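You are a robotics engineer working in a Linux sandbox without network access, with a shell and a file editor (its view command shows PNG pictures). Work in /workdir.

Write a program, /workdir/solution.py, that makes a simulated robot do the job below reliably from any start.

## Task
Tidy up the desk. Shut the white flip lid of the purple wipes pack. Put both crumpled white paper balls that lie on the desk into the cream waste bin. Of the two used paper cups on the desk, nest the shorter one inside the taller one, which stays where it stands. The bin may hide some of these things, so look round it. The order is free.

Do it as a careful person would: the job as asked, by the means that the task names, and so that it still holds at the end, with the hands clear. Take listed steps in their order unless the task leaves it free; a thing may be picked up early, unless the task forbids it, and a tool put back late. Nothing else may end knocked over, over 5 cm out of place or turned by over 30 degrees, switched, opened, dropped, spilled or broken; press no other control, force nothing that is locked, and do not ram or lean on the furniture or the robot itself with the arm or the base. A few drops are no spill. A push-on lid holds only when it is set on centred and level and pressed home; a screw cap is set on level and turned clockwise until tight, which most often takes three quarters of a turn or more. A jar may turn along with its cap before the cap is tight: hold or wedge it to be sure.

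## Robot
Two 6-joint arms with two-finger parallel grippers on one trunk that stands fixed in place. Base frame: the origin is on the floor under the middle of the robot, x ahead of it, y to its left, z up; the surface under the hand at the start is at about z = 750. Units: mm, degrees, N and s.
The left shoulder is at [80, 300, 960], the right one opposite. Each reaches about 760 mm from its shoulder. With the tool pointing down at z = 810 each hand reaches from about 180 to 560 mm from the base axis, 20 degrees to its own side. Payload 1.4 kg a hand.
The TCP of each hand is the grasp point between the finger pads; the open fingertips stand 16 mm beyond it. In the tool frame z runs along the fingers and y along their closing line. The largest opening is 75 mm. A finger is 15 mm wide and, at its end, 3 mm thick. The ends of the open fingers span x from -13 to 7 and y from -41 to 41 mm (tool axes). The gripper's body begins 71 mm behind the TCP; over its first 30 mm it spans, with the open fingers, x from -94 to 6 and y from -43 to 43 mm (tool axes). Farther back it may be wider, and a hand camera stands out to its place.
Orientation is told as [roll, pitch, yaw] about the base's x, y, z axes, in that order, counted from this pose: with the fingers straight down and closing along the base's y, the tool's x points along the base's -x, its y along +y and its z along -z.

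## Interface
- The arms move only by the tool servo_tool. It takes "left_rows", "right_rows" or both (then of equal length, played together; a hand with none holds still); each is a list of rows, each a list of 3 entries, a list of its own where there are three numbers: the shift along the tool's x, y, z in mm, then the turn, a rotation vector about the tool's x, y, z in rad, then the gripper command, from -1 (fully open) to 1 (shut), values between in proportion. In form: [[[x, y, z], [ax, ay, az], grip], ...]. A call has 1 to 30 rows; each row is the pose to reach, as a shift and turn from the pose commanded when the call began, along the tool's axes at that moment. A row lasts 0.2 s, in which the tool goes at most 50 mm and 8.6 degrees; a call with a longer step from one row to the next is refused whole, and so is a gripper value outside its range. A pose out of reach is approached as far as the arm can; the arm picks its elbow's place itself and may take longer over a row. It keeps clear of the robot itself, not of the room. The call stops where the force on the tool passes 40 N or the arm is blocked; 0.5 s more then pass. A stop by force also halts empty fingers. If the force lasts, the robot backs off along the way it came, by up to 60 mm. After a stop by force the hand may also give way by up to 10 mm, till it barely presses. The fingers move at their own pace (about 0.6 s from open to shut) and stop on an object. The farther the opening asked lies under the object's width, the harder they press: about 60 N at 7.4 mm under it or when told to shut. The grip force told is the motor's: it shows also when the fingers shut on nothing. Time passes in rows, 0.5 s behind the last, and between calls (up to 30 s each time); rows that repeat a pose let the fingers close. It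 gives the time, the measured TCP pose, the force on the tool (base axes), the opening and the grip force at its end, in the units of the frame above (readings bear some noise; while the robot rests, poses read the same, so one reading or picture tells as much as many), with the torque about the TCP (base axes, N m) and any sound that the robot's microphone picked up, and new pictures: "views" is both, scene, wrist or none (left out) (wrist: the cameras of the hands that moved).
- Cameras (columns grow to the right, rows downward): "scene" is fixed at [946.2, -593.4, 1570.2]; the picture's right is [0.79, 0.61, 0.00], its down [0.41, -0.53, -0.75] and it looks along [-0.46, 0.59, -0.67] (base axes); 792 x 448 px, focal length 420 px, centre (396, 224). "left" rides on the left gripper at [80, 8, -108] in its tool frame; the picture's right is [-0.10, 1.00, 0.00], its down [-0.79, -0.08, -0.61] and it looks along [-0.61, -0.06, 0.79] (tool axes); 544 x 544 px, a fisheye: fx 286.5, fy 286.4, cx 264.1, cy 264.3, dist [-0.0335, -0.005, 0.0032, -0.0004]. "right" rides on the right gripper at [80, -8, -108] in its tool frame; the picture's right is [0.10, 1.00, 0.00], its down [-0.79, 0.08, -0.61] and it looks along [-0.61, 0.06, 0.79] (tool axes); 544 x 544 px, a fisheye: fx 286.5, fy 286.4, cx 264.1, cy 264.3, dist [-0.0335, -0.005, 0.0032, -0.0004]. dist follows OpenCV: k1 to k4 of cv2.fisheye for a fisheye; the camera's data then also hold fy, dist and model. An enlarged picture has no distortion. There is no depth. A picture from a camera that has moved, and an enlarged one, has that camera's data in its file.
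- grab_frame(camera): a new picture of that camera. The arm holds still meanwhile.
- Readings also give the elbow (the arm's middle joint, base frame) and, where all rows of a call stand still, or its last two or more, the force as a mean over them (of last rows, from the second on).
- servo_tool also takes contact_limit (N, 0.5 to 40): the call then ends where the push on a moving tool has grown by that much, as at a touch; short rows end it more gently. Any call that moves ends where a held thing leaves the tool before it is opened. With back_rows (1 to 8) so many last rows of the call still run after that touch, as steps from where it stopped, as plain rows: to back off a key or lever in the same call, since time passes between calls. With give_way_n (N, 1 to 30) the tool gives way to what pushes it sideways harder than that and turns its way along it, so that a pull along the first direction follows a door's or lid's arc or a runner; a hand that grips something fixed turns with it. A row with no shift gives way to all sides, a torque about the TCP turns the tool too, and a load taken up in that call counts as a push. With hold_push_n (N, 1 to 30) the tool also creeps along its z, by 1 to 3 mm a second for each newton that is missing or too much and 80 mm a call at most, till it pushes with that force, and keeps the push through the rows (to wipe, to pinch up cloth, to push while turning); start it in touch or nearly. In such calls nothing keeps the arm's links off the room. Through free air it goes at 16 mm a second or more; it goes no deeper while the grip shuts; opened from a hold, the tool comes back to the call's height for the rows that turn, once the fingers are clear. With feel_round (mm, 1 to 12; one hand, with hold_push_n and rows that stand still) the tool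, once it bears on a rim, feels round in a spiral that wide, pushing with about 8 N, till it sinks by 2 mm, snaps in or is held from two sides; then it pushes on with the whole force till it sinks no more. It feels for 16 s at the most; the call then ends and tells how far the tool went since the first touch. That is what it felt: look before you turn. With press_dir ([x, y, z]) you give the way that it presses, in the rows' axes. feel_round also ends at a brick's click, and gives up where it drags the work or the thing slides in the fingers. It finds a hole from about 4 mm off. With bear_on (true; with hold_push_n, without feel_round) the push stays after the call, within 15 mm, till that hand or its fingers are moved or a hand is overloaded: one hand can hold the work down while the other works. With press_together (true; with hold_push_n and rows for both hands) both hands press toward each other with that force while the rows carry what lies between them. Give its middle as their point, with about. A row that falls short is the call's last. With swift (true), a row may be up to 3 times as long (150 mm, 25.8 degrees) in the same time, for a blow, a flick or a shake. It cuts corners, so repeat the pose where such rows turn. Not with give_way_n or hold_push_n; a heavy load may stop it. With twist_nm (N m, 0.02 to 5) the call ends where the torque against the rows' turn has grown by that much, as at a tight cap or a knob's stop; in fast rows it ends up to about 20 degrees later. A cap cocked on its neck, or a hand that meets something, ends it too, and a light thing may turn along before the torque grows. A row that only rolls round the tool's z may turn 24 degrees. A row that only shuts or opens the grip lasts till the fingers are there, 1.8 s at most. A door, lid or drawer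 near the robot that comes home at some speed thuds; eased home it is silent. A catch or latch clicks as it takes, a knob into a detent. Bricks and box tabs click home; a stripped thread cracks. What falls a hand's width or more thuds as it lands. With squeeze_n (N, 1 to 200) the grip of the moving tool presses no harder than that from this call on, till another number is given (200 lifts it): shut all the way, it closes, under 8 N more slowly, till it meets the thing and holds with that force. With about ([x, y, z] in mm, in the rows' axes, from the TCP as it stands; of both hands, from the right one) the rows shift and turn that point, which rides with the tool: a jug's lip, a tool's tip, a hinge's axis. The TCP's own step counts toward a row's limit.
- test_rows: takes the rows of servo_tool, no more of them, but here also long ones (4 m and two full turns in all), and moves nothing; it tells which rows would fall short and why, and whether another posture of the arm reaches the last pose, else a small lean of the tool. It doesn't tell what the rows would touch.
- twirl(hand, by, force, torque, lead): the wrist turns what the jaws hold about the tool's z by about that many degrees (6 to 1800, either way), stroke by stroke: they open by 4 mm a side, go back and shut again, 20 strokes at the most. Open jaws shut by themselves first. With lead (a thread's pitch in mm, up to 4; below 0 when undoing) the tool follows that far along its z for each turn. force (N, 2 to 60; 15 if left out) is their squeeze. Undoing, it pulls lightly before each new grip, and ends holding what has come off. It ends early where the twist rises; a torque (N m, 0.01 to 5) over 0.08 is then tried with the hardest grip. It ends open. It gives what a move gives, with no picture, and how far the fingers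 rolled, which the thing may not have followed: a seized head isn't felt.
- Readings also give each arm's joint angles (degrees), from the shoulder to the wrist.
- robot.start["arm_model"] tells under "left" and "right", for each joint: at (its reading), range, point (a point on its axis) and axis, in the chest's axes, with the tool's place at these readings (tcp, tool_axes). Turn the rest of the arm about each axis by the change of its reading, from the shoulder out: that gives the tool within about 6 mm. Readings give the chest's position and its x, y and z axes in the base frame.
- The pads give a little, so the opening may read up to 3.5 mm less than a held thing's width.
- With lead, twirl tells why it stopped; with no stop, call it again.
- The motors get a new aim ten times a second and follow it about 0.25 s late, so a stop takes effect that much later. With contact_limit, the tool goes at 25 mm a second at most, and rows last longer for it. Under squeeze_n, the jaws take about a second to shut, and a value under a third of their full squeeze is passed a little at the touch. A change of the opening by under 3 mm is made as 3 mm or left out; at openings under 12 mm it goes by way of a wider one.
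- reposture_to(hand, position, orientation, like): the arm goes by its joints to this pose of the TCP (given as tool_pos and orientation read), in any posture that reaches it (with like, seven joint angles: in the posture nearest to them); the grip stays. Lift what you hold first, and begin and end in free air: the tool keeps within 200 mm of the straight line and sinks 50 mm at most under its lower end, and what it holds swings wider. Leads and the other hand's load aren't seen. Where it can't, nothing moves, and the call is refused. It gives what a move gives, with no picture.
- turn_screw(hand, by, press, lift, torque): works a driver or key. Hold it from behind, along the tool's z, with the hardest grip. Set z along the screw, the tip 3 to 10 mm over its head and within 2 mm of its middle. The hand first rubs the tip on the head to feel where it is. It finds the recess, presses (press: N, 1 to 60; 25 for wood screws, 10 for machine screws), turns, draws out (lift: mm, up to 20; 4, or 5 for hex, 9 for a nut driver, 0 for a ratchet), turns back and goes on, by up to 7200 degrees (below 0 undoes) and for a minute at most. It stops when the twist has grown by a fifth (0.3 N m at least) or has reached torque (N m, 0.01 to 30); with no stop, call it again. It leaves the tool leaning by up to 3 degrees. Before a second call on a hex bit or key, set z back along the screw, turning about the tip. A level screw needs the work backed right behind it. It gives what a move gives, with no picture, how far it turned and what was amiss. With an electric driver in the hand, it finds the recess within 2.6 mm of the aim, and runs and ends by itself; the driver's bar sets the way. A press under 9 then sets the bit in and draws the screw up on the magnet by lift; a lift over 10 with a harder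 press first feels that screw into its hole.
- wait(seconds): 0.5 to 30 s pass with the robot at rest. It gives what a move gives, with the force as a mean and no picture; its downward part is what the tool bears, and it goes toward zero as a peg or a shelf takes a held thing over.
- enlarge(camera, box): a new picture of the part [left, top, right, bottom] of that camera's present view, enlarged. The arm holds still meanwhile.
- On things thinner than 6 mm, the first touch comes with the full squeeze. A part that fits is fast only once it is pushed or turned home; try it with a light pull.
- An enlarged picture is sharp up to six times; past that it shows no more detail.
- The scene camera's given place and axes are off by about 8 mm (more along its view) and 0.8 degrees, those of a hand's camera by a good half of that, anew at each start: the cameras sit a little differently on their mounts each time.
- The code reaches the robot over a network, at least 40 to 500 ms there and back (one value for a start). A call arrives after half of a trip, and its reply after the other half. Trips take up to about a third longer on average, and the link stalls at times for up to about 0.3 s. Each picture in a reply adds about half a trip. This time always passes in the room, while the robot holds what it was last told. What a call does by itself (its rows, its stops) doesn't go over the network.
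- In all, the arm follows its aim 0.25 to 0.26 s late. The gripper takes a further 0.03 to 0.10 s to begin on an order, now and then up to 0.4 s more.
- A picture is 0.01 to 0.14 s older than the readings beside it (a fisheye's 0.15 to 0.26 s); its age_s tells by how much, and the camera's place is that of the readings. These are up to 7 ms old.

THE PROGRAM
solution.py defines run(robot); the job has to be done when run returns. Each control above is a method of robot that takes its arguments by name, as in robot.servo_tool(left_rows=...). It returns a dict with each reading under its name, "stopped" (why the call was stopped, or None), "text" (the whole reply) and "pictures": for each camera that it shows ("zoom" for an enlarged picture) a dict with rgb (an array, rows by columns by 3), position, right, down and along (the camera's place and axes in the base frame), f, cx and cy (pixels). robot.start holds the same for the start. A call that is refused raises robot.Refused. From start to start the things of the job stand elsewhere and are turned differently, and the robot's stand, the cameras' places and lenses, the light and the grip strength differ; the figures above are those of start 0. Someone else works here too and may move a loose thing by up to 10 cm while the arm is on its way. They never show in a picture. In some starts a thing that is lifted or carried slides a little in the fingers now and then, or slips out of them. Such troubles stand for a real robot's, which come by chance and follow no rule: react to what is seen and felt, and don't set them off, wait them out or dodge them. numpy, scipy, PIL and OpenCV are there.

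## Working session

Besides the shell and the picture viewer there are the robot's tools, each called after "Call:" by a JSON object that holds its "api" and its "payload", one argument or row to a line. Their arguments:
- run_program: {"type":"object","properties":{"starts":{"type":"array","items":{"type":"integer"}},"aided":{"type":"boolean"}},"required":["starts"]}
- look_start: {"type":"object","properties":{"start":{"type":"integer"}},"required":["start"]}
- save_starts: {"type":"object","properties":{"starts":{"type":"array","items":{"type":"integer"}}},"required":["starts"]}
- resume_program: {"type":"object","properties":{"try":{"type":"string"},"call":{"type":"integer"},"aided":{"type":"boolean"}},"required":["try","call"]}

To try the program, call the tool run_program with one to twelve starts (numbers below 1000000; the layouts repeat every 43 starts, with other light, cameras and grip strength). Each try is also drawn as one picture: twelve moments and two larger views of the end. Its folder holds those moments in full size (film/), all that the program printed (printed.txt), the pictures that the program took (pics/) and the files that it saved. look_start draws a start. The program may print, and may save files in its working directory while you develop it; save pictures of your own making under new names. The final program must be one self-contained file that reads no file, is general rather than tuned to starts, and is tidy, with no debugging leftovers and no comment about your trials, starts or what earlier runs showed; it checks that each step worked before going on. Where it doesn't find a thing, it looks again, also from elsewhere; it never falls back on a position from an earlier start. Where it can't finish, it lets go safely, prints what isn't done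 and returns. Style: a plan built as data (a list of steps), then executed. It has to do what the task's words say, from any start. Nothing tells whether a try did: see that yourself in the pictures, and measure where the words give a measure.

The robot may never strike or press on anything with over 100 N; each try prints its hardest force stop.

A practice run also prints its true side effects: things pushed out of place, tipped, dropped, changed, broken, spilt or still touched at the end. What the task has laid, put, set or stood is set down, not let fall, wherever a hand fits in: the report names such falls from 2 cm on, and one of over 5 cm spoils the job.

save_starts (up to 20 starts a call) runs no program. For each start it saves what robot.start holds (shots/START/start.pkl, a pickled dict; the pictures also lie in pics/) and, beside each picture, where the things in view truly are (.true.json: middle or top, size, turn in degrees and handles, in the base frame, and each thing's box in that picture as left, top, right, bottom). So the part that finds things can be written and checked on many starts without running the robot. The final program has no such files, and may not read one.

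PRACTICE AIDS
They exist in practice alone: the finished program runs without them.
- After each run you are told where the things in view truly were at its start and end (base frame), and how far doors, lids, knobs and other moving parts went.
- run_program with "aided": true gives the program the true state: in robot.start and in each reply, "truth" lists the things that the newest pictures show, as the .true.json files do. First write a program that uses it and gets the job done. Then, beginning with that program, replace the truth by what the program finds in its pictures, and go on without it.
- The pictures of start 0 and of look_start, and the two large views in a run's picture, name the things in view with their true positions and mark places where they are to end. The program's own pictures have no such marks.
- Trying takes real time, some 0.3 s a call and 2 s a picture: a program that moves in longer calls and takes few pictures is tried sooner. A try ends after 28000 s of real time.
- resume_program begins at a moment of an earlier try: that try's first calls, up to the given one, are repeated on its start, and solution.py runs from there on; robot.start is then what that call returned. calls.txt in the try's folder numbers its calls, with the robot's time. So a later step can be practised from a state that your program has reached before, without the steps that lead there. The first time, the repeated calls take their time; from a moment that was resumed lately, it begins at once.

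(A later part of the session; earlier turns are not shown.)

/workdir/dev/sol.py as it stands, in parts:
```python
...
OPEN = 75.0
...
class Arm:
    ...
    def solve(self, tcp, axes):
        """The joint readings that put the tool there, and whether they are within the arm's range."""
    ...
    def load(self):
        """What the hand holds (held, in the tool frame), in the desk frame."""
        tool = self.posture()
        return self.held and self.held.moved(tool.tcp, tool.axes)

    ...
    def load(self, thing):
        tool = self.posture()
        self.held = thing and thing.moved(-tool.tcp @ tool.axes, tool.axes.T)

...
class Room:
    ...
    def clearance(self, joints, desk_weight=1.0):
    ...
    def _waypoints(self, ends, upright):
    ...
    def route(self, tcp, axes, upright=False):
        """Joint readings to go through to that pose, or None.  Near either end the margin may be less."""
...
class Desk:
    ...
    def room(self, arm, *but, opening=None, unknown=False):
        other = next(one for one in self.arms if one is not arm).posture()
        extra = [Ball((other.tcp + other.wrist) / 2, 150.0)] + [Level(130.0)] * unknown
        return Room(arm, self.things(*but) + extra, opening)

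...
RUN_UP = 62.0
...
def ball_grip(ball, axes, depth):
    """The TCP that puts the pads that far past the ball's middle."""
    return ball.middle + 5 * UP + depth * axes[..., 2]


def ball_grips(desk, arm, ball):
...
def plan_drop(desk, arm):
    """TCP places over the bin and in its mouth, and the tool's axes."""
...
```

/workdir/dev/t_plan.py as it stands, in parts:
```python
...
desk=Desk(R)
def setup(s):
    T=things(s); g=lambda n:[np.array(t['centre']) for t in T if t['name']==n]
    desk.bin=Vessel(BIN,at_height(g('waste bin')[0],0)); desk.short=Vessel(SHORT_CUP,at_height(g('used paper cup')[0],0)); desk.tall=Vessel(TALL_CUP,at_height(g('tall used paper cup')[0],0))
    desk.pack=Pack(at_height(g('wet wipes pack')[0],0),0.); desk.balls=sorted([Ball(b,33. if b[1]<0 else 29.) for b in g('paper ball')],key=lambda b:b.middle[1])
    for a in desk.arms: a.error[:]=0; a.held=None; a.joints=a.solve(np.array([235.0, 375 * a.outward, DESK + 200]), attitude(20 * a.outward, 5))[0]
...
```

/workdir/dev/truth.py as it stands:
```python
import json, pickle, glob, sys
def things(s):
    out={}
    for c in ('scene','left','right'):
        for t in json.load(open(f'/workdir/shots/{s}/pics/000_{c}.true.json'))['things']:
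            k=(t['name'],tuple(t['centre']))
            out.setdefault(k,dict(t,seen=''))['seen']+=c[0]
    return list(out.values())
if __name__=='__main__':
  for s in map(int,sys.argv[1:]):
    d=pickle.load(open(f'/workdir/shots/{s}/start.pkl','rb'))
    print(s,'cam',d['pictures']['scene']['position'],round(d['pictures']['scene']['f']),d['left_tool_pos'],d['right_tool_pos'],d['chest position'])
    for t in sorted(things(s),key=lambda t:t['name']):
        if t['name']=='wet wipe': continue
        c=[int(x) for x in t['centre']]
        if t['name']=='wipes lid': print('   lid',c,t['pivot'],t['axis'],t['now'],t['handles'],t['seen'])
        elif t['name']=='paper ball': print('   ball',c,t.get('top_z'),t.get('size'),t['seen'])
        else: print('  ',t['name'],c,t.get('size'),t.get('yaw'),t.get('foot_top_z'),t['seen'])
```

```bash
cd /workdir && cat src/20_view.py src/30_find.py
```

```text
# ---------------------------------------------------------------- pictures

class View:
    """A picture, the pose of its camera in the desk frame, and which of its pixels are of use."""

    def __init__(self, picture, position=None, axes=None):
        self.lens = picture
        self.rgb = picture["rgb"].astype(np.float32)
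        self.fisheye = picture.get("model") == "fisheye"
        self.centre = np.array([picture["cx"], picture["cy"]], float)
        self.focal = float(picture["f"])
        if position is None:
            position = picture["position"]
            axes = Rotation.from_matrix(np.c_[picture["right"], picture["down"], picture["along"]]).as_matrix()
        self.position, self.axes = np.array(position, float), axes
        self.usable = np.zeros(self.rgb.shape[:2], np.uint8)
        self.usable[2:-2, 2:-2] = 1
        if self.fisheye:
            rows, columns = np.indices(self.usable.shape)
            self.usable[np.hypot(columns - self.centre[0], rows - self.centre[1]) > 1.07 * self.focal] = 0
        self.wood = np.zeros(3, np.float32)

    def _distortion(self, angle):
        return 1 + sum(k * angle ** (2 * n + 2) for n, k in enumerate(self.lens["dist"]))

    def pixels(self, local):
        """Pixels of points that are given in the camera's axes."""
        if not self.fisheye:
            return self.centre + self.focal * local[..., :2] / np.maximum(local[..., 2:], 1e-3)
        off_axis = norm(local[..., :2]) + 1e-9
        angle = np.minimum(np.arctan2(off_axis, local[..., 2]), 1.5)
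        return self.centre + self.focal * local[..., :2] * (angle * self._distortion(angle) / off_axis)[..., None]

    def project(self, points):
        return self.pixels((points - self.position) @ self.axes)

    def rays(self, pixels):
        flat = (np.asarray(pixels, float) - self.centre) / self.focal
        radius = norm(flat)[..., None] + 1e-9
        angle = np.arctan(radius)
        if self.fisheye:
            for _ in range(6):
                angle = radius / self._distortion(angle)
        return np.concatenate([flat / radius * np.sin(angle), np.cos(angle)], -1) @ self.axes.T

    def on_plane(self, pixels, height):
        rays = self.rays(pixels)
        return self.position + rays * (DESK + height - self.position[2]) / np.minimum(rays[..., 2:], -1e-3)

    def scale(self, point):
        """Pixels a millimetre at that point."""
        offset = point - self.position
        return self.focal / (norm(offset) if self.fisheye else np.maximum(offset @ self.axes[:, 2], 1.0))

    def shows(self, pixels):
        return sample(self.usable, pixels, order=0) > 0

    def from_above(self, image, corner, shape, height, step):
        """An image of this view laid on a level plane: rows run along x, columns along y."""
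        points = grid(corner[0] + step * np.arange(shape[0]), corner[1] + step * np.arange(shape[1]), [DESK + height])
        pixels = self.project(points).reshape(*shape, 2).clip(-9, 9999).astype(np.float32)
        return cv2.remap(image.astype(np.float32), pixels[..., 0], pixels[..., 1], cv2.INTER_LINEAR)

    def outline_mask(self, points):
        """The pixels within the convex outline of those points."""
        mask = np.zeros_like(self.usable)
        hull = cv2.convexHull(self.project(points).clip(-3000, 3000).round().astype(np.int32))
        return cv2.fillConvexPoly(mask, hull, 1)

    def without(self, things, grow=3.0):
        """The same view, in which the pixels of those things are of no use."""
        view = copy(self)
        view.usable = self.usable.copy()
        for thing in things:
            view.usable[self.outline_mask(thing.outline(grow)) > 0] = 0
        return view

    @cached_property
    def _colour(self):
        red, green, blue = np.moveaxis(np.log(blur(self.rgb, 1.1) + 2), -1, 0)
        return np.dstack([red - blue, green - (red + blue) / 2, (red + green + blue) / 3])

    @cached_property
    def light(self):
        return np.log(blur(self.rgb.mean(2), 0.6) + 4)

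    @cached_property
    def slopes(self):
        return np.gradient(blur(self.light, 1.0))[::-1]

    @cached_property
    def colour(self):
        """Warmth, greenness and brightness, as logarithms and counted from the desk's own."""
        return self._colour - self.wood

    def wood_colour(self):
        """The colour of the desk as this camera shows it: on the work area, the warm one that is least green."""
        rows, columns = np.nonzero(self.usable[::3, ::3])
        places = self.on_plane(3 * np.c_[columns, rows], 0)[:, :2]
        on_desk = ((places > WORK_AREA[0]) & (places < WORK_AREA[1])).all(1)
        colours = self._colour[3 * rows[on_desk], 3 * columns[on_desk]]
        colours = colours[colours[:, 2] > np.median(colours[:, 2]) - 0.5]
        colours = colours[colours[:, 0] > np.percentile(colours[:, 0], 80) - 0.1]
        colours = colours[colours[:, 1] < np.percentile(colours[:, 1], 15) + 0.03]
        return np.median(colours, 0)

    @cached_property
    def bare(self):
        """The pixels that show the bare desk."""
        warmth, green, bright = np.moveaxis(blur(self.colour, 1.0), -1, 0)
        return (warmth > -0.14) & (np.abs(green) < 0.036) & (bright > -1.0)

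    @cached_property
    def white(self):
        warmth, green, bright = np.moveaxis(self.colour, -1, 0)
        return (warmth < -0.14) & (warmth > -0.62) & (green < 0.03) & (bright > -0.7)

    @cached_property
    def creased(self):
        """How much the light changes in the direction in which it changes least."""
        down, right = np.gradient(blur(self.light, 0.7))
        a, b, c = (blur(product, 3.0) for product in (down * down, down * right, right * right))
        return np.sqrt(np.maximum((a + c) / 2 - np.hypot((a - c) / 2, b), 0))

    @cached_property
    def purple(self):
        return self.white & (self.colour[..., 1] < -0.065) & (self.colour[..., 0] < -0.27)


def sample(image, pixels, order=1):
    return map_coordinates(image, [pixels[..., 1], pixels[..., 0]], order=order, mode="nearest")


class SceneCamera:
    """The fixed camera.  Its views are put together from enlarged pictures."""

    def __init__(self, robot):
        self.robot = robot
        self.whole = View(robot.start["pictures"]["scene"])
        self.wood = self.whole.wood_colour()

    def view(self, points, detail):
        """A view of the space within those points, with about detail pixels a millimetre; None if out of sight."""
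        whole = self.whole
        zoom = float(np.clip(detail / whole.scale(points.mean(0)), 1.5, 6))
        wanted = whole.outline_mask(points)
        left, top, width, height = cv2.boundingRect(wanted)
        if min(width, height) < 8:
            return None
        full = np.array(wanted.shape[::-1])
        low, extent, tile = np.array([left, top]), np.array([width, height]), (full / zoom).astype(int)
        size, centre = (extent * zoom).astype(int), (whole.centre - low) * zoom
        rgb, covered = np.zeros((size[1], size[0], 3), np.float32), np.zeros(size[::-1], np.uint8)
        counts = np.ceil(extent / (tile - 4)).astype(int)
        starts = [low[k] + (extent[k] - counts[k] * (tile[k] - 4) - 4) // 2 + (tile[k] - 4) * np.arange(counts[k]) for k in (0, 1)]
        for x, y in grid(*starts).clip(0, full - tile).astype(int).tolist():
            box = [x, y, x + int(tile[0]), y + int(tile[1])]
            if wanted[y:box[3], x:box[2]].mean() > 0.02:
                picture = self.robot.enlarge(camera="scene", box=box)["pictures"]["zoom"]
                ratio = whole.focal * zoom / picture["f"]
                warp = np.c_[ratio * np.eye(2), centre - ratio * np.array([picture["cx"], picture["cy"]])]
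                inside = cv2.warpAffine(np.full(picture["rgb"].shape[:2], 255, np.uint8), warp, size.tolist()) == 255
                small = cv2.resize(picture["rgb"], tile.tolist(), interpolation=cv2.INTER_AREA)
                exposure = np.median((small.mean(2) + 1) / (whole.rgb[y:box[3], x:box[2]].mean(2) + 1))
                rgb[inside] = cv2.warpAffine(picture["rgb"], warp, size.tolist())[inside] / exposure
                covered[inside] = 1
        view = View({"rgb": rgb, "f": whole.focal * zoom, "cx": centre[0], "cy": centre[1]}, whole.position, whole.axes)
        view.usable &= cv2.erode(covered, disc(3))
        view.wood = self.wood
        return view


class DeskMap:
    """The grain of the desk from above, a millimetre a cell, gathered from the scene camera."""

    CORNER, SHAPE = np.array([100, -850]), (1050, 1550)
    WINDOW, PATCH, SEARCH, WARP = 440, 40, 48, 24

    def __init__(self):
        self.grain = np.zeros(self.SHAPE, np.float32)
        self.detail = np.zeros(self.SHAPE, np.float32)

    @staticmethod
    def grain_of(view, corner, shape):
        known = view.from_above(view.bare & view.usable, corner, shape, 0, 1) > 0.99
        if view.fisheye:
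            points = grid(corner[0] + np.arange(shape[0]), corner[1] + np.arange(shape[1]), [DESK])
            smear = norm(points - view.position) ** 2 / (view.position[2] - DESK) / view.focal
            known &= smear.reshape(shape) < 2.5
        known = cv2.morphologyEx(known.astype(np.uint8), cv2.MORPH_CLOSE, disc(1))
        known = cv2.erode(known, disc(3)).astype(np.float32)

        def smooth(image, sigma):
            return blur(image * known, sigma) / (blur(known, sigma) + 1e-4)

        light = view.from_above(view.light, corner, shape, 0, 1)
        grain = smooth(light, 1.0) - smooth(light, 5.0)
        return known * grain / (np.sqrt(smooth(grain * grain, 12.0)) + 0.004), known > 0

    def add(self, view):
        rows, columns = view.usable.shape
        corners = view.on_plane(grid([0, columns], [0, rows]), 0)[:, :2] - self.CORNER
        low = np.clip(corners.min(0), 0, np.subtract(self.SHAPE, 20)).astype(int)
        high = np.clip(corners.max(0), low + 20, self.SHAPE).astype(int)
        part = np.s_[low[0]:high[0], low[1]:high[1]]
        grain, known = self.grain_of(view, self.CORNER + low, tuple(high - low))
        better = known & (self.detail[part] < view.focal)
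        self.grain[part][better] = grain[better]
        self.detail[part][better] = view.focal

    def register(self, view, doubt):
        """The shift and turn that put a hand camera right, with their covariance, or None.

        doubt is the covariance of the view's present pose."""
        size, patch, search, warp = self.WINDOW, self.PATCH, self.SEARCH, self.WARP
        look = view.axes[:, 2] - 0.5 * view.axes[:, 1]
        middle = view.position[:2] + look[:2] / max(-look[2], 0.6) * (view.position[2] - DESK)
        low = np.clip(middle - size / 2 - self.CORNER, search, np.subtract(self.SHAPE, size + search)).astype(int)
        part = np.s_[low[0] - search:low[0] + size + search, low[1] - search:low[1] + size + search]
        mapped, corner = self.grain[part], self.CORNER + low
        grain, known = self.grain_of(view, corner, (size, size))
        cells = [(i, j) for i in range(0, size, patch) for j in range(0, size, patch)
                 if known[i:i + patch, j:j + patch].mean() > 0.25]
        if len(cells) < 5:
            return None

        def landing(change, points):
            rays, origin = (points - view.position) @ turn(change[3:]).T, view.position + change[:3]
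            return origin[:2] + rays[:, :2] * (DESK - origin[2]) / rays[:, 2:]

        wide = patch + 2 * search
        matches = [np.pad(cv2.matchTemplate(mapped[i:i + wide, j:j + wide], grain[i:i + patch, j:j + patch],
                                            cv2.TM_CCORR), warp) for i, j in cells]
        centres = np.c_[corner + np.array(cells) + patch / 2, np.full(len(cells), DESK)]
        guesses = []
        count = 200 if doubt[4, 4] < 1 else 1500
        for change in np.random.default_rng(0).multivariate_normal(np.zeros(6), 1.5 * doubt, count):
            moves = landing(change, centres) - centres[:, :2]
            usual = np.median(moves, 0)
            shifts = np.clip(moves - usual, -warp, warp).round().astype(int) + warp
            total = sum(m[i:i + 2 * search + 1, j:j + 2 * search + 1] for m, (i, j) in zip(matches, shifts))
            change[:2] += np.subtract(np.unravel_index(total.argmax(), total.shape), search) - usual
            guesses.append((total.max(), change))

        cell = np.argwhere(known[::2, ::3]) * [2, 3]
        points, values = np.c_[corner + cell, np.full(len(cell), DESK)], grain[cell[:, 0], cell[:, 1]]
        layers = np.dstack([mapped, *np.gradient(mapped), self.detail[part] > 0]).astype(np.float32)
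        prior = np.linalg.inv(9 * doubt)

        def refine(change):
            for _ in range(25):
                landed = landing(change, points)
                where = (landed - corner + search).astype(np.float32)[None]
                found = cv2.remap(layers, where[..., 1], where[..., 0], cv2.INTER_LINEAR)[0]
                shared = found[:, 3] > 0.99
                if shared.sum() < 800:
                    return 0.0, change, None
                slopes = np.stack([((landing(change + nudge, points) - landed) * found[:, 1:3]).sum(1) / 1e-3
                                   for nudge in 1e-3 * np.eye(6)], 1)[shared]
                seen, expected = values[shared], found[shared, 0]
                gain = seen @ expected / (expected @ expected)
                misfit = seen - gain * expected
                weight = gain / (8 * misfit.var())
                information = gain * weight * slopes.T @ slopes + prior
                change = change + 1.4 * np.linalg.solve(information, weight * slopes.T @ misfit - prior @ change)
            return np.corrcoef(seen, expected)[0, 1], change, np.linalg.inv(information)

        guesses.sort(key=lambda guess: -guess[0])
        likeness, change, covariance = max((refine(guess) for _, guess in guesses[:3]), key=lambda fit: fit[0])
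        return (change, covariance) if likeness > 0.55 else None

# ---------------------------------------------------------------- finding things

def peaks(score, apart, count, least):
    """The cells of the highest peaks of a score map."""
    score, found = score.astype(np.float32), []
    while len(found) < count and score.max() > least:
        i, j = np.unravel_index(score.argmax(), score.shape)
        found.append(np.array([i, j]))
        cv2.circle(score, (int(j), int(i)), int(apart), least - 1.0, -1)
    return found


def work_area_cells(step):
    return tuple(((WORK_AREA[1] - WORK_AREA[0]) / step).astype(int))


def cone_edges(cone, eye):
    """What an eye (in the cone's own axes) sees of it: points, tangents, and which lie on the rim's crest."""
    toward, away = bearing(eye), norm(eye[:2])
    taper = (cone.wall - cone.foot) / cone.height
    points, tangents = [np.zeros((0, 3))], [np.zeros((0, 3))]

    def arc(angles, radius, height):
        points.append(heading(angles) * radius + UP * height)
        tangents.append(heading(angles + 90))

    from_above = eye[2] - cone.height > 0.15 * away
    if from_above:
        arc(np.arange(0, 360, 9), cone.rim, cone.height - cone.bead / 2)
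    elif eye[2] < cone.height + 0.04 * away:
        arc(toward + span(60, 8), cone.rim + cone.bead / 3, cone.height)
    grazing = (cone.foot + taper * eye[2]) / away
    if grazing < 0.8:
        half = np.degrees(np.arccos(grazing))
        heights = np.linspace(0.08, 0.82, 14)[:, None] * cone.height
        for side in (-1, 1):
            outward = heading(toward + side * half)
            points.append(outward * (cone.foot + taper * heights) + UP * heights)
            tangents.append(np.tile(unit(UP + taper * outward), (len(heights), 1)))
        arc(toward + (0 if eye[2] > 0 else 180) + np.linspace(-0.75, 0.75, 14) * half, cone.foot, 0)
    points, tangents = np.concatenate(points), np.concatenate(tangents)
    return points, tangents, (np.arange(len(points)) < 40) & from_above


def edge_strength(view, pixels, normals, crest, width):
    """How clearly the picture shows a bright line (crest) or a step of light or warmth at these pixels."""
    across = normals * np.where(crest, width, 1.3)[..., None]
    here, inner, outer = (sample(view.light, pixels + k * across) for k in (0, -1, 1))
    warmth = sample(view.colour[..., 0], pixels + across) - sample(view.colour[..., 0], pixels - across)
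    line = np.minimum(here - inner, here - outer) + 0.5 * (2 * here - inner - outer)
    return np.where(crest, line, np.hypot(inner - outer, 1.5 * warmth))


def fit_vessel(view, guess, doubt, search=True):
    """Fit a vessel to its edges in the view.  Gives the vessel and the share of its edges that were found.

    doubt tells how far the guess may be off along its own x, y, z and in its lean about x, y."""
    cone, doubt = guess.cone, np.asarray(doubt, float)
    free, waist = doubt > 0, UP * cone.height / 2

    def placed(change):
        full = np.zeros(5)
        full[free] = change
        lean = guess.lean @ turn([full[3], full[4], 0])
        return Vessel(cone, guess.middle + guess.lean @ full[:3] - lean @ waist, lean, guess.oval)

    def edges(vessel):
        local, tangents, crest = cone_edges(cone, vessel.local(view.position))
        points = vessel.place(local)
        along = unit(view.project(vessel.place(local + 0.1 * tangents)) - view.project(points))
        return local, points, along[:, ::-1] * [1, -1], crest, np.maximum(1.9 * cone.bead * view.scale(points), 1.6)

    change = np.zeros(free.sum())
    if search:
        _, points, normals, crest, width = edges(guess)
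        shifts = grid(*[span(reach, max(1.5 / view.scale(guess.middle), reach / 12)) for reach in doubt[:3]])
        pixels = view.project(points + (shifts @ guess.lean.T)[:, None])
        strength = np.sqrt(edge_strength(view, pixels, normals, crest, width).clip(0, 0.5))
        change[:free[:3].sum()] = shifts[np.where(view.shows(pixels), strength, 0.3).sum(1).argmax()][free[:3]]

    for reach in (9, 6, 4, 3, 3) if free[3:].any() else (4, 3, 3):
        local, points, normals, crest, width = edges(placed(change))
        offsets = span(reach, 0.2)
        pixels = view.project(points)[:, None] + offsets[:, None] * normals[:, None]
        strength = edge_strength(view, pixels, normals[:, None], crest[:, None], width[:, None])
        best, seen = strength.argmax(1), view.shows(pixels).all(1)
        keep = seen & (strength.max(1) > 0.08) & (best > 0) & (best < len(offsets) - 1)
        found = pixels[np.arange(len(best)), best]

        def misfit(trial):
            gaps = ((view.project(placed(trial).place(local)) - found) * normals).sum(1)
            return np.r_[gaps[keep], trial / doubt[free]]

        fit = least_squares(misfit, change, loss="cauchy", f_scale=0.7)
        change = fit.x
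    slack = 0.8 + 0.3 * cone.bead * view.scale(guess.middle)
    return placed(change), (np.abs(fit.fun[:-len(change)]) < slack).sum() / max(seen.sum(), 32)


def fit_standing(view, guess, doubt):
    """Fit a vessel that stands on the desk, though the view may show everything a little too large or small."""
    rough, _ = fit_vessel(view, guess, [doubt, doubt, 0, 0, 0])
    vessel, share = fit_vessel(view, rough, [0.012 * norm(view.position - rough.foot)] * 3 + [0, 0], search=False)
    return Vessel(guess.cone, view.on_plane(view.project(vessel.foot), 0)), share


def rim_candidates(view, cone, count):
    """Standing vessels whose rim, a bright ring, seems to show in the view."""
    step = cone.bead
    margin, inner = int(cone.rim / step) + 5, work_area_cells(step)
    plane = (WORK_AREA[0] - margin * step, np.add(inner, 2 * margin), cone.height, step)
    light = view.from_above(blur(view.light, 0.4 * step * view.scale(at_height(WORK_AREA.mean(0), 0))), *plane)
    known = view.from_above(view.usable, *plane) > 0.99
    score = np.zeros(inner, np.float32)
    for outward in heading(np.arange(0, 360, 7.5))[:, :2]:
        corners = [margin + np.round(outward * (cone.rim / step + k)).astype(int) for k in (-2.6, 0, 2.6)]
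        parts = [np.s_[i:i + inner[0], j:j + inner[1]] for i, j in corners]
        inside, crest, outside = (light[part] for part in parts)
        score += np.minimum(crest - inside, crest - outside).clip(-0.04, 0.1) * (known[parts[0]] & known[parts[2]]) / 48
    return [Vessel(cone, at_height(WORK_AREA[0] + step * cell, 0)) for cell in peaks(score, cone.rim / step, count, 0.008)]


def share_inside(view, thing, wanted):
    inside = (view.outline_mask(thing.outline()) & view.usable) > 0
    return wanted[inside].mean() if inside.any() else 0.0


def find_bin(view):
    """The cream bin, or None."""
    cream = (view.colour[..., 1] > 0.025) & (view.colour[..., 0] > -0.25)
    fits = [fit_standing(view, guess, 16) for guess in rim_candidates(view, BIN, 4)]
    fits = [fit for fit in fits if fit[1] > 0.35 and share_inside(view, fit[0], cream) > 0.6]
    return max(fits, key=lambda fit: fit[1])[0] if fits else None


def find_cups(view):
    """For each standing cup in the view, its fits as the short cup and as the tall one."""
    cups = []
    for guess in rim_candidates(view, SHORT_CUP._replace(height=106.0), 5):
        rim = view.project(guess.foot + UP * guess.cone.height)
        fits = [fit_standing(view, Vessel(cone, at_height(view.on_plane(rim, cone.height), 0)), 7)
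                for cone in (SHORT_CUP, TALL_CUP)]
        if max(share for _, share in fits) > (0.75 if view.fisheye else 0.6) and view.scale(guess.middle) > 0.7:
            cups.append(fits)
    return cups


def fit_paper(view, near, radii):
    """The round patch of crumpled paper by that place, as a ball at the same distance, and the share of bare
    desk round it; None if there is none."""
    ray, reach, half = unit(near - view.position), 72, 48
    sideways = unit(np.cross(UP, ray))
    axes = np.array([sideways, np.cross(ray, sideways)])
    pixels = view.project(near + grid(span(reach, 1), span(reach, 1)) @ axes).reshape(2 * reach + 1, -1, 2)
    seen, white, bare, creased = (sample(layer.astype(np.float32), pixels)
                                  for layer in (view.usable, view.white, view.bare, view.creased))
    paper = seen * (white * np.minimum(creased / 0.012, 1) - bare)
    radial = norm(grid(span(half, 1), span(half, 1))).reshape(2 * half + 1, -1)
    fits = []
    for radius in radii:
        kernel = 1.0 * (radial < radius) * (radial > radius - 12) - (radial >= radius) * (radial < radius + 7)
        score = cv2.matchTemplate(paper, kernel.astype(np.float32), cv2.TM_CCORR) / radius
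        fits.append((score.max(), radius, np.unravel_index(score.argmax(), score.shape)))
    _, radius, (i, j) = max(fits)
    part = np.s_[i:i + len(radial), j:j + len(radial)]
    inside = (radial < radius - 3) & (seen[part] > 0.99)
    around = (radial > radius + 3) & (radial < radius + 10) & (seen[part] > 0.99)
    if inside.sum() < 0.4 * (radial < radius - 3).sum() or around.sum() < 400:
        return None
    crumpled = np.percentile(creased[part][inside], 25) * min(view.scale(near), 1.6)
    note("paper", radius, np.array([i, j]) + half - reach, white[part][inside].mean(), crumpled * 100, bare[part][around].mean(), view.scale(near)) if len(radii) < 15 else 0  #D
    if crumpled < 0.019 or white[part][inside].mean() < 0.85:
        return None
    return Ball(near + (np.array([i, j]) + half - reach) @ axes, radius), bare[part][around].mean()


def find_balls(view):
    """Crumpled white balls: round patches of paper colour, full of creases that run every way."""
    step, height = 2.0, 20.0
    creases = np.minimum(view.creased, 0.03) * view.white * view.usable
    score = blur(view.from_above(creases, WORK_AREA[0], work_area_cells(step), height, step), 6)
    fits = [fit_paper(view, at_height(WORK_AREA[0] + step * cell, height), range(20, 39)) for cell in peaks(score, 20, 14, 0.005)]
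    balls = []
    for patch, bare in filter(None, fits):
        middle = view.on_plane(view.project(patch.middle), BALL_HEIGHT * patch.radius)
        ball = Ball(middle, patch.radius * norm(middle - view.position) / norm(patch.middle - view.position))
        if bare > 0.55 and ball.radius > 23 and view.scale(middle) > 0.75 and all(other.gap(middle) > 0 for other in balls):
            balls.append(ball)
    return balls


def best_pack(pack, rate, *stages):
    """Shift and turn the pack to the place that rates best.  Each stage is a reach, a step and the turns to try."""
    for reach, step, turns in stages:
        shifts = grid(span(reach, step), span(reach, step), [0])
        scores = np.array([rate(Pack(pack.foot, pack.yaw + yaw), shifts) for yaw in turns])
        i, j = np.unravel_index(scores.argmax(), scores.shape)
        pack = Pack(pack.foot + shifts[j], pack.yaw + turns[i])
    return pack, scores.max()


def find_pack(views):
    """The purple pack with its lid, or None.  Its body must cover purple and white, and no bare desk."""
    step = 4.0
    purple = sum(view.from_above(view.purple & view.usable, WORK_AREA[0], work_area_cells(step), 35, step) for view in views)
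    found = peaks(blur(purple, 9), 25, 1, 0.04)
    if not found:
        return None
    likeness = [blur((view.usable * (0.7 * view.purple + 0.5 * view.white - 0.2 - 1.5 * view.bare)).astype(np.float32), 1.0)
                for view in views]

    def body(pack, shifts):
        points = pack.skin()[::3] + shifts[:, None]
        return sum(sample(like, view.project(points), order=0).mean(1) for view, like in zip(views, likeness))

    def whole(pack, shifts):
        return body(pack, shifts) + sum(lid_evidence(view, pack, shifts) for view in views)

    guess = Pack(at_height(WORK_AREA[0] + step * found[0], 0), 0.0)
    rough, score = best_pack(guess, body, (110, 11, span(84, 14)), (12, 3, span(12, 3)))
    pack, _ = best_pack(rough, whole, (20, 2, np.r_[span(21, 3), span(21, 3) + 180]), (2, 0.5, span(3, 1)))
    evidence = max(lid_evidence(view, pack, np.zeros((1, 3)))[0] for view in views)
    note('pack', rough.foot, rough.yaw, score, pack.foot, pack.yaw, evidence)  #D
    if evidence > 0.27:
        return pack if score > 0.15 else None
    return Pack(rough.foot, rough.yaw, lid_open=False) if score > 0.3 and len(views) == 1 else None


def lid_evidence(view, pack, shifts):
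    """For each shift of the pack, how much the view speaks for its open lid: a clear edge round a paper-white face."""
    edge, face = pack.lid(), np.r_[pack.lid(-5)[::2], pack.lid(-12)[::2]]
    pixels = view.project(edge)
    along = unit(np.roll(pixels, 1, 0) - np.roll(pixels, -1, 0))
    pixels, face = view.project(edge + shifts[:, None]), view.project(face + shifts[:, None])
    slopes = np.stack([sample(slope, pixels) for slope in view.slopes], -1)
    across, lengthwise = np.abs((slopes * along[:, ::-1] * [1, -1]).sum(-1)), np.abs((slopes * along).sum(-1))
    clear = np.sqrt(((across - 1.5 * lengthwise) / 0.04).clip(0, 1))
    return ((clear - 0.4) * view.shows(pixels)).mean(1) - (view.shows(face) & ~sample(view.white, face, order=0)).mean(1)
```

```bash
cd /workdir && cat dev/t_plan.py dev/views.py dev/data.py; ls dev; ls runs | tail -8; head -60 runs/015_start0/out.txt
```

```text
from data import *
from truth import things
import sol,time
sol.DEBUG['out']=sys.stdout
class R: start=pickle.load(open('/workdir/shots/0/start.pkl','rb'))
desk=Desk(R)
def setup(s):
    T=things(s); g=lambda n:[np.array(t['centre']) for t in T if t['name']==n]
    desk.bin=Vessel(BIN,at_height(g('waste bin')[0],0)); desk.short=Vessel(SHORT_CUP,at_height(g('used paper cup')[0],0)); desk.tall=Vessel(TALL_CUP,at_height(g('tall used paper cup')[0],0))
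    desk.pack=Pack(at_height(g('wet wipes pack')[0],0),0.); desk.balls=sorted([Ball(b,33. if b[1]<0 else 29.) for b in g('paper ball')],key=lambda b:b.middle[1])
    for a in desk.arms: a.error[:]=0; a.held=None; a.joints=a.solve(np.array([235.0, 375 * a.outward, DESK + 200]), attitude(20 * a.outward, 5))[0]
def desc(gs):
    g=max(gs,key=lambda g:g.score); z=g.axes[:,2]
    return '%3d(d%d y%d t%d r%d)'%(max(g.room,-99),g.depth,round(bearing(z)),round(np.degrees(np.arccos(-z[2]))),np.degrees(np.arcsin(g.axes[2,1])))
if __name__=='__main__':
  sol.note=lambda *w:None; L,Rr=desk.arms
  for s in (map(int,sys.argv[1:]) if sys.argv[1:] else range(31)):
    setup(s); t=time.time(); out=['near',desc(ball_grips(desk,L,desk.balls[-1])),'lid',desc(lid_grips(desk,L)),'far',desc(ball_grips(desk,Rr,desk.balls[0]))]
    sh=desk.short; desk.short=None; out+=[desc(ball_grips(desk,Rr,desk.balls[0]))]; desk.short=sh
    out+=['cup',desc(cup_grips(desk,Rr))]; desk.balls=[]; out+=[desc(cup_grips(desk,Rr))]
    print(s,*out)
  print(time.time()-t)
# views.py RUN [indices or tag] : montage of saved views with the fitted things
from data import *
import sol
def things_of(d):
    out=[]
    for n,k in d['things']:
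        if 'cone' in k: k=dict(k,cone=Cone(*k['cone']))
        out.append(getattr(sol,n)(**k))
    return out
def get(run,i): d=pickle.load(open(f'{run}/view{i:02d}.pkl','rb')); return unpack(d),things_of(d),d['tag']
def draw(v,T):
    im=bright(v.lens['rgb'])
    for t in T:
        if isinstance(t,Vessel): show(v,t,im,r=8)
        elif isinstance(t,Ball): u=v.project(t.middle); cv2.circle(im,(int(u[0]),int(u[1])),int(t.radius*v.scale(t.middle)),(0,0,255),1)
        else:
            for u in v.project(t.outline()[::-3]): cv2.circle(im,(int(u[0]),int(u[1])),1,(0,0,255),-1)
    return im
if __name__=='__main__':
    run=sys.argv[1]; S=int(os.environ.get('S',400)); n=len(glob.glob(run+'/view*.pkl')); ims=[]
    for i in range(n):
        v,T,tag=get(run,i)
        if sys.argv[2:] and str(i) not in sys.argv[2:] and tag not in sys.argv[2:]: continue
        im=fit(draw(v,T),S,S); cv2.putText(im,f'{i} {tag}',(4,18),0,.6,(0,255,255),2); ims.append(im)
    mont(ims,min(len(ims),1600//S),'/workdir/dev/a.png')
import sys,pickle,glob,os
sys.path.insert(0,'/workdir/dev')
from sol import *; from mont import mont; from ov import bright
np.set_printoptions(precision=1,suppress=True,linewidth=200)
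def unpack(d):
    v=View(d['lens'],d['position'],d['axes']); v.usable=np.unpackbits(d['usable'])[:v.usable.size].reshape(v.usable.shape); v.wood=d['wood']; v.meta=d; return v
def load(path):
    d=pickle.load(open(path,'rb')); return unpack(d['scene']),[unpack(w) for w in d['wrist']],d['truth']
def tint(v,mask,col=(0,0,90)):
    im=bright(v.lens['rgb']); im[mask]=im[mask]*.6+col; return im
def fit(im,w,h): k=min(w/im.shape[1],h/im.shape[0]); return cv2.resize(im,None,fx=k,fy=k,interpolation=cv2.INTER_AREA)
def show(v,ves,im=None,col=(0,0,255),r=5):
    im=bright(v.lens['rgb']) if im is None else im
    P=ves.place(cone_edges(ves.cone,ves.local(v.position))[0])
    for u in v.project(P): cv2.circle(im,(int(u[0]*8),int(u[1]*8)),r,col,-1,cv2.LINE_AA,3)
    return im
def crop(v,im,p,h,size=300):
    u=v.project(p); k=size/(2*h*v.scale(p)); return cv2.warpAffine(im,np.array([[k,0,size/2-k*u[0]],[0,k,size/2-k*u[1]]]),(size,size),flags=cv2.INTER_CUBIC)
a.png
ba.py
base.py
build.sh
cam.py
chroma.py
data.py
feas.py
feas2.py
fing.py
fitmodel.py
kin.py
m0.png
m10.png
mont.py
ov.py
reg.py
reg0.py
sol.py
t1.py
t10.py
t11.py
t12.py
t2.py
t3.py
t4.py
t5.py
t6.py
t7.py
t8.py
t9.py
t_dims.py
t_find.py
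t_plan.py
table.py
tail_armpic.py
tail_ident.py
tail_nest.py
tail_survey.py
truth.py
views.py
011_start0
012_start0
012_start43
013_start0
013_start43
014_start0
015_start0
015_start2
== look over the desk
  anchor [0. 0. 0. 0. 0. 0.]
  anchor [0. 0. 0. 0. 0. 0.]
cups (array([ 485.7, -306.2,  750. ]), np.float64(0.99), np.float64(0.77)) (array([ 674.9, -149.6,  750. ]), np.float64(0.77), np.float64(0.99))
pack [670. 168. 750.] -2.0 0.5 [667.5 169.  750. ] 2.0 0.55
[view 0 survey]
[view 1 round]
[view 2 round]
[view 3 round]
[view 4 round]
survey [] ('Vessel', array([482. , -80.9, 877.5])) ('Vessel', array([ 485.7, -306.2,  799. ])) ('Vessel', array([ 680.2, -158.5,  807.5])) ('Pack', array([667.5, 169. , 784. ])) ('Ball', array([495.3, 205.3, 768.5])) ('Ball', array([ 727. , -302.7,  771.8]))
== put a paper ball into the bin 12
ball grip left [495.3 205.3 768.5] 0 -9.0 5.0 0.0 16.45
ball grip left [495.3 205.3 768.5] -7 -9.0 5.0 0.0 24.69
ball grip left [495.3 205.3 768.5] -14 -9.0 5.0 0.0 29.22
ball grip right [495.3 205.3 768.5] 0 45.0 45.0 0.0 16.88
ball grip right [495.3 205.3 768.5] -7 45.0 41.0 0.0 18.31
ball grip right [495.3 205.3 768.5] -14 45.0 41.0 0.0 19.84
ball grip right [ 727.  -302.7  771.8] 0 -9.0 41.0 0.0 15.78
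ball grip right [ 727.  -302.7  771.8] -7 -18.0 41.0 0.0 21.94
ball grip right [ 727.  -302.7  771.8] -14 -18.0 41.0 0.0 25.72
look left True [-0.3  0.5 -0.3]
paper 31 [-3 -1] 0.99 4.43 0.99 1.51
[view 5 ball]
[view 6 at]
gripped 26.2
[view 7 lifted]
drop -40.0 40.0 50.0 10.0 28.61
trouble there is no free way for the left arm
FAILED put a paper ball into the bin there is no free way for the left arm
== look over the desk
cups (array([ 485.7, -306.1,  750. ]), np.float64(0.99), np.float64(0.78)) (array([ 675. , -149.6,  750. ]), np.float64(0.76), np.float64(0.99))
pack [671. 166. 750.] -3.0 0.49 [667.5 169.  750. ] 2.0 0.55
[view 8 survey]
survey [] ('Vessel', array([482.1, -80.9, 877.5])) ('Vessel', array([ 485.7, -306.1,  799. ])) ('Vessel', array([ 680.2, -158.4,  807.5])) ('Pack', array([667.5, 169. , 784. ])) ('Ball', array([498.4, 203.3, 769.1])) ('Ball', array([ 727. , -302.7,  771.8]))
== put the other paper ball into the bin 12
ball grip left [498.4 203.3 769.1] 0 -9.0 5.0 0.0 17.77
ball grip left [498.4 203.3 769.1] -7 -9.0 5.0 0.0 22.5
ball grip left [498.4 203.3 769.1] -14 -9.0 5.0 0.0 27.36
ball grip right [498.4 203.3 769.1] 0 36.0 45.0 0.0 19.32
ball grip right [498.4 203.3 769.1] -7 45.0 41.0 0.0 15.66
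ball grip right [498.4 203.3 769.1] -14 45.0 41.0 0.0 17.32
ball grip right [ 727.  -302.7  771.8] 0 -9.0 41.0 0.0 15.83
ball grip right [ 727.  -302.7  771.8] -7 -18.0 41.0 0.0 21.94
ball grip right [ 727.  -302.7  771.8] -14 -18.0 41.0 0.0 25.75
look left True [ 0.3 -0.1 -0.1]
paper 31 [-1 -2] 1.0 4.5 0.99 1.51
[view 9 ball]
[view 10 at]
gripped 29.1
[view 11 lifted]
drop -40.0 40.0 50.0 10.0 28.62
trouble there is no free way for the left arm
FAILED put the other paper ball into the bin there is no free way for the left arm
== look over the desk
cups (array([ 675. , -149.6,  750. ]), np.float64(0.78), np.float64(0.99)) (array([ 485.6, -306.1,  750. ]), np.float64(0.98), np.float64(0.78))
pack [670. 168. 750.] -2.0 0.5 [667.5 169.  750. ] 2.0 0.55
[view 12 survey]
survey [] ('Vessel', array([482.2, -81. , 877.5])) ('Vessel', array([ 485.6, -306.1,  799. ])) ('Vessel', array([ 680.2, -158.4,  807.5])) ('Pack', array([667.5, 169. , 784. ])) ('Ball', array([497.9, 201.7, 769.1])) ('Ball', array([ 727. , -302.7,  771.8]))
== shut the lid of the wipes pack 12
```

```bash
cd /workdir/dev && cat > t13.py <<'E'
from t_plan import *
sol.note=lambda *w:None; L,Rr=desk.arms
for s in (map(int,sys.argv[1:]) if sys.argv[1:] else range(31)):
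  for arm,k in ((L,-1),(Rr,0)):
    setup(s); ball=desk.balls[k]
    g=max(ball_grips(desk,arm,ball),key=lambda g:g.score)
    if g.room<3: desk.short=None; g=max(ball_grips(desk,arm,ball),key=lambda g:g.score)
    t=time.time(); r0=desk.room(arm,opening=OPEN).route(ball_grip(ball,g.axes,g.depth-RUN_UP),g.axes)
    p=ball_grip(ball,g.axes,g.depth); arm.joints=arm.solve(p,g.axes)[0]; arm.load=ball; desk.balls.remove(ball); arm.width=27
    arm.joints=arm.solve(p-RUN_UP*g.axes[:,2],g.axes)[0]
    above,inside,axes=plan_drop(desk,arm); room=desk.room(arm)
    goal,ok=arm.solve(above,axes); ends=np.array([arm.joints,goal]); w=room._waypoints(ends,False)
    r=room.route(above,axes)
    print(s,arm.side,round(g.room),None if r0 is None else len(r0),ok,room.clearance(ends),len(w),None if r is None else len(r),round(time.time()-t,1))
    arm.width=75
E
python3 t13.py 0 2 3 4 5
```

```text
0 left 15 1 True [50.2 65.2] 160 None 4.2
0 right 18 1 True [32.8 78. ] 160 None 5.3
2 left 15 1 True [50.2 64.4] 160 None 4.1
2 right 15 1 True [27.3 77.6] 160 3 3.5
3 left 15 1 True [50.2 65.7] 160 3 0.9
3 right 25 1 True [25. 78.] 160 None 4.5
4 left 15 1 True [50.2 65.7] 160 3 3.5
4 right 21 2 True [21.4 85.9] 160 None 5.1
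5 left 15 1 True [50.2 65.7] 160 2 2.7
5 right 15 2 True [23.8 57.9] 160 3 4.8
```

```bash
cd /workdir/dev && grep -n "stack\|over \|placing\|held\|^off\|^cup " ../runs/015_start0/out.txt | head -40; S=530 python3 views.py ../runs/015_start0 stack && cp a.png b.png; S=530 python3 views.py ../runs/015_start2 stack; python3 -c "
import cv2,numpy as np
a=cv2.imread('a.png');b=cv2.imread('b.png');print(a.shape,b.shape);cv2.imwrite('a.png',np.hstack([b[:530,:530],a[:530,:530]]))"
```

```text
1:== look over the desk
31:== look over the desk
55:== look over the desk
69:== look over the desk
80:cup 98.0 [ 483.5 -307.8  750.3] [-2.4 -1.9  0.3] [ 0.2 -0.3  0. ] 0.91
82:cup 98.0 [ 483.4 -306.   750.3] [ 0.1  1.7 -0. ] [ 0.4 -0.   0. ] 0.98
84:cup 98.0 [ 483.  -305.7  750.4] [-0.3  0.4  0.1] [0.3 0.1 0. ] 1.0
86:cup 98.0 [ 483.5 -305.8  750.4] [ 0.1 -0.2  0. ] [ 0.4 -0.3  0. ] 0.98
87:off [ 0.1 -1.1 -0.5]
88:[view 21 held]
89:held 0.9 [ 1.1 -1.9  0.6] [-0.2 -2.8 -0. ] 1.0 60.8
90:placing 67.5 -1.0 23.39 58.25
91:[view 22 held]
92:held 0.87 [-0.3  0.2 -0.5] [-0.2  3.9 -0. ] 0.88 60.8
94:cup 115.0 [ 680.8 -156.2  755.6] [0.8 1.3 5.6] [0.9 0.2 0. ] 0.93
96:cup 115.0 [ 681.6 -156.9  755.3] [ 0.7  0.1 -0.4] [0.2 0.2 0. ] 0.89
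97:  over [-2.   0.6 -2.2]
99:cup 115.0 [ 680.5 -157.6  753.5] [-1.1 -1.2 -1.7] [0.7 0.1 0. ] 0.83
100:  over [0.7 1.7 1.3]
102:cup 115.0 [ 680.8 -157.6  753.6] [0.3 0.1 0. ] [0.5 0.1 0. ] 0.84
103:  over [-1.7  1.3  2.3]
105:cup 115.0 [ 680.8 -156.2  750.7] [-0.   1.3 -2.9] [0.7 0.1 0. ] 0.87
106:  over [-2.3  1.9 -3.1]
107:[view 28 stack]
108:stack 115.0 [-2.1 -8.8  0.5] 0.79
110:== look over the desk
161:== look over the desk
212:== look over the desk
265:== look over the desk
316:== look over the desk
369:== look over the desk
420:== look over the desk
473:== look over the desk
524:== look over the desk
577:== look over the desk
628:== look over the desk
681:== look over the desk
732:== look over the desk
(530, 530, 3) (530, 530, 3)
```

View /workdir/dev/a.png

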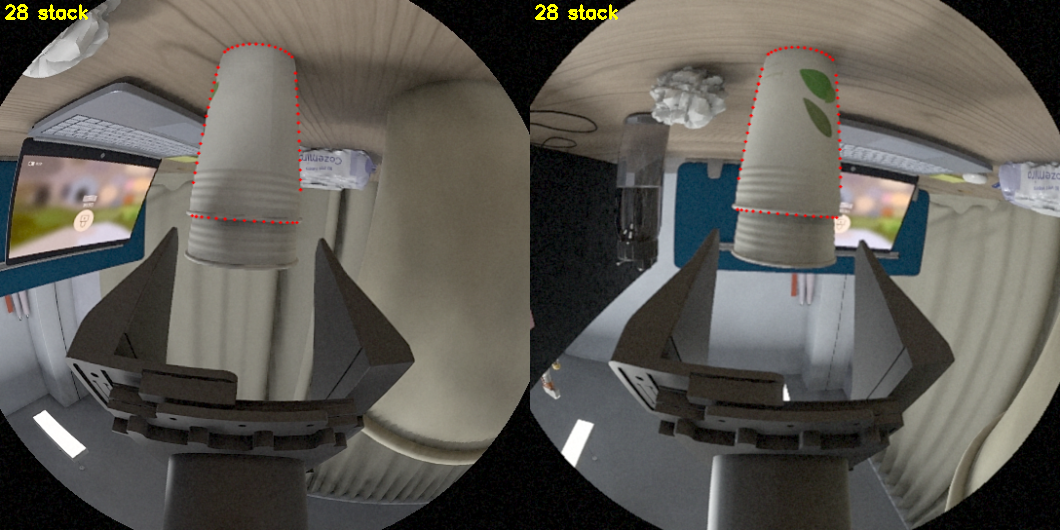

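View /workdir/start0/pics/000_scene.png

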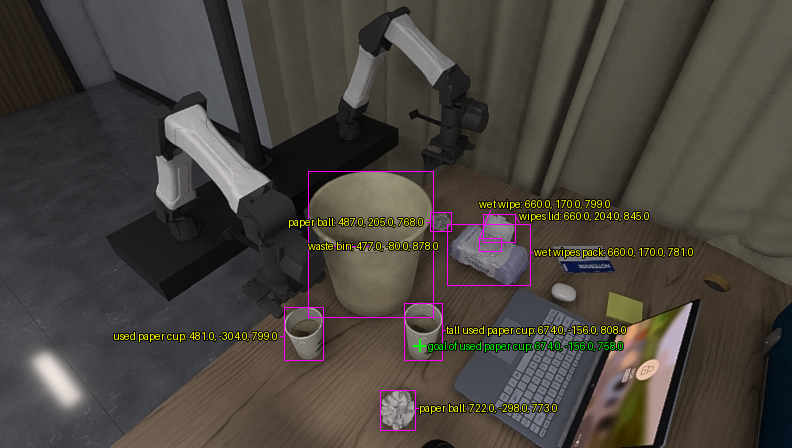

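```bash
cd /workdir; ls runs/015_start0 | grep -v view; ls runs/015_start0/film; python3 - <<'E'
import json,glob
d=json.load(open(glob.glob('shots/0/pics/*scene.true.json')[0]))
for t in (d if isinstance(d,list) else d.get('things',d)): print(t)
E
```

```text
calls.txt
film
film.png
out.txt
pics
printed.txt
solution.py
00_0s.png
01_58s.png
02_100s.png
03_178s.png
04_287s.png
05_405s.png
06_636s.png
07_835s.png
08_1035s.png
09_1276s.png
10_1492s.png
11_1809s.png
{'name': 'wipes lid', 'centre': [660.0, 204.0, 845.0], 'handles': [[660.0, 210.0, 877.0]], 'moves': 'turns', 'axis': [-1.0, 0.0, 0.0], 'pivot': [660.0, 199.0, 815.0], 'now': 100.0, 'shut_open': [0.0, 150.0], 'box': [483, 214, 515, 242]}
{'name': 'paper ball', 'centre': [722.0, -298.0, 773.0], 'corners': [[753.0, -303.0, 775.0], [717.0, -265.0, 768.0], [693.0, -291.0, 775.0], [709.0, -332.0, 768.0]], 'top_z': 798.0, 'box': [380, 390, 415, 430]}
{'name': 'waste bin', 'centre': [477.0, -80.0, 878.0], 'size': [244.0, 240.0, 255.0], 'yaw': 95.0, 'tilt': 0, 'foot_top_z': [750.0, 1005.0], 'box': [308, 171, 433, 317]}
{'name': 'paper ball', 'centre': [487.0, 205.0, 768.0], 'corners': [[511.0, 189.0, 773.0], [508.0, 224.0, 767.0], [457.0, 217.0, 765.0], [475.0, 186.0, 769.0]], 'top_z': 791.0, 'box': [430, 212, 451, 231]}
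{'name': 'used paper cup', 'centre': [481.0, -304.0, 799.0], 'size': [74.0, 74.0, 98.0], 'yaw': 2.0, 'tilt': 0, 'foot_top_z': [750.0, 848.0], 'box': [284, 307, 323, 360]}
{'name': 'tall used paper cup', 'centre': [674.0, -156.0, 808.0], 'size': [74.0, 74.0, 115.0], 'yaw': 152.0, 'tilt': 0, 'foot_top_z': [750.0, 865.0], 'box': [404, 303, 442, 360]}
{'name': 'wet wipe', 'centre': [660.0, 170.0, 799.0], 'corners': [[728.0, 131.0, 800.0], [728.0, 210.0, 801.0], [593.0, 210.0, 801.0], [593.0, 131.0, 800.0]], 'top_z': 802.0, 'own_corners': [[592.0, 132.0, 798.0], [593.0, 203.0, 802.0], [728.0, 203.0, 802.0], [727.0, 132.0, 798.0]], 'lies_open': 0.36, 'box': [479, 238, 501, 251]}
{'name': 'wet wipes pack', 'centre': [660.0, 170.0, 781.0], 'size': [98.0, 198.0, 62.0], 'yaw': -90.0, 'tilt': 0, 'foot_top_z': [750.0, 811.0], 'box': [447, 224, 530, 285]}
```

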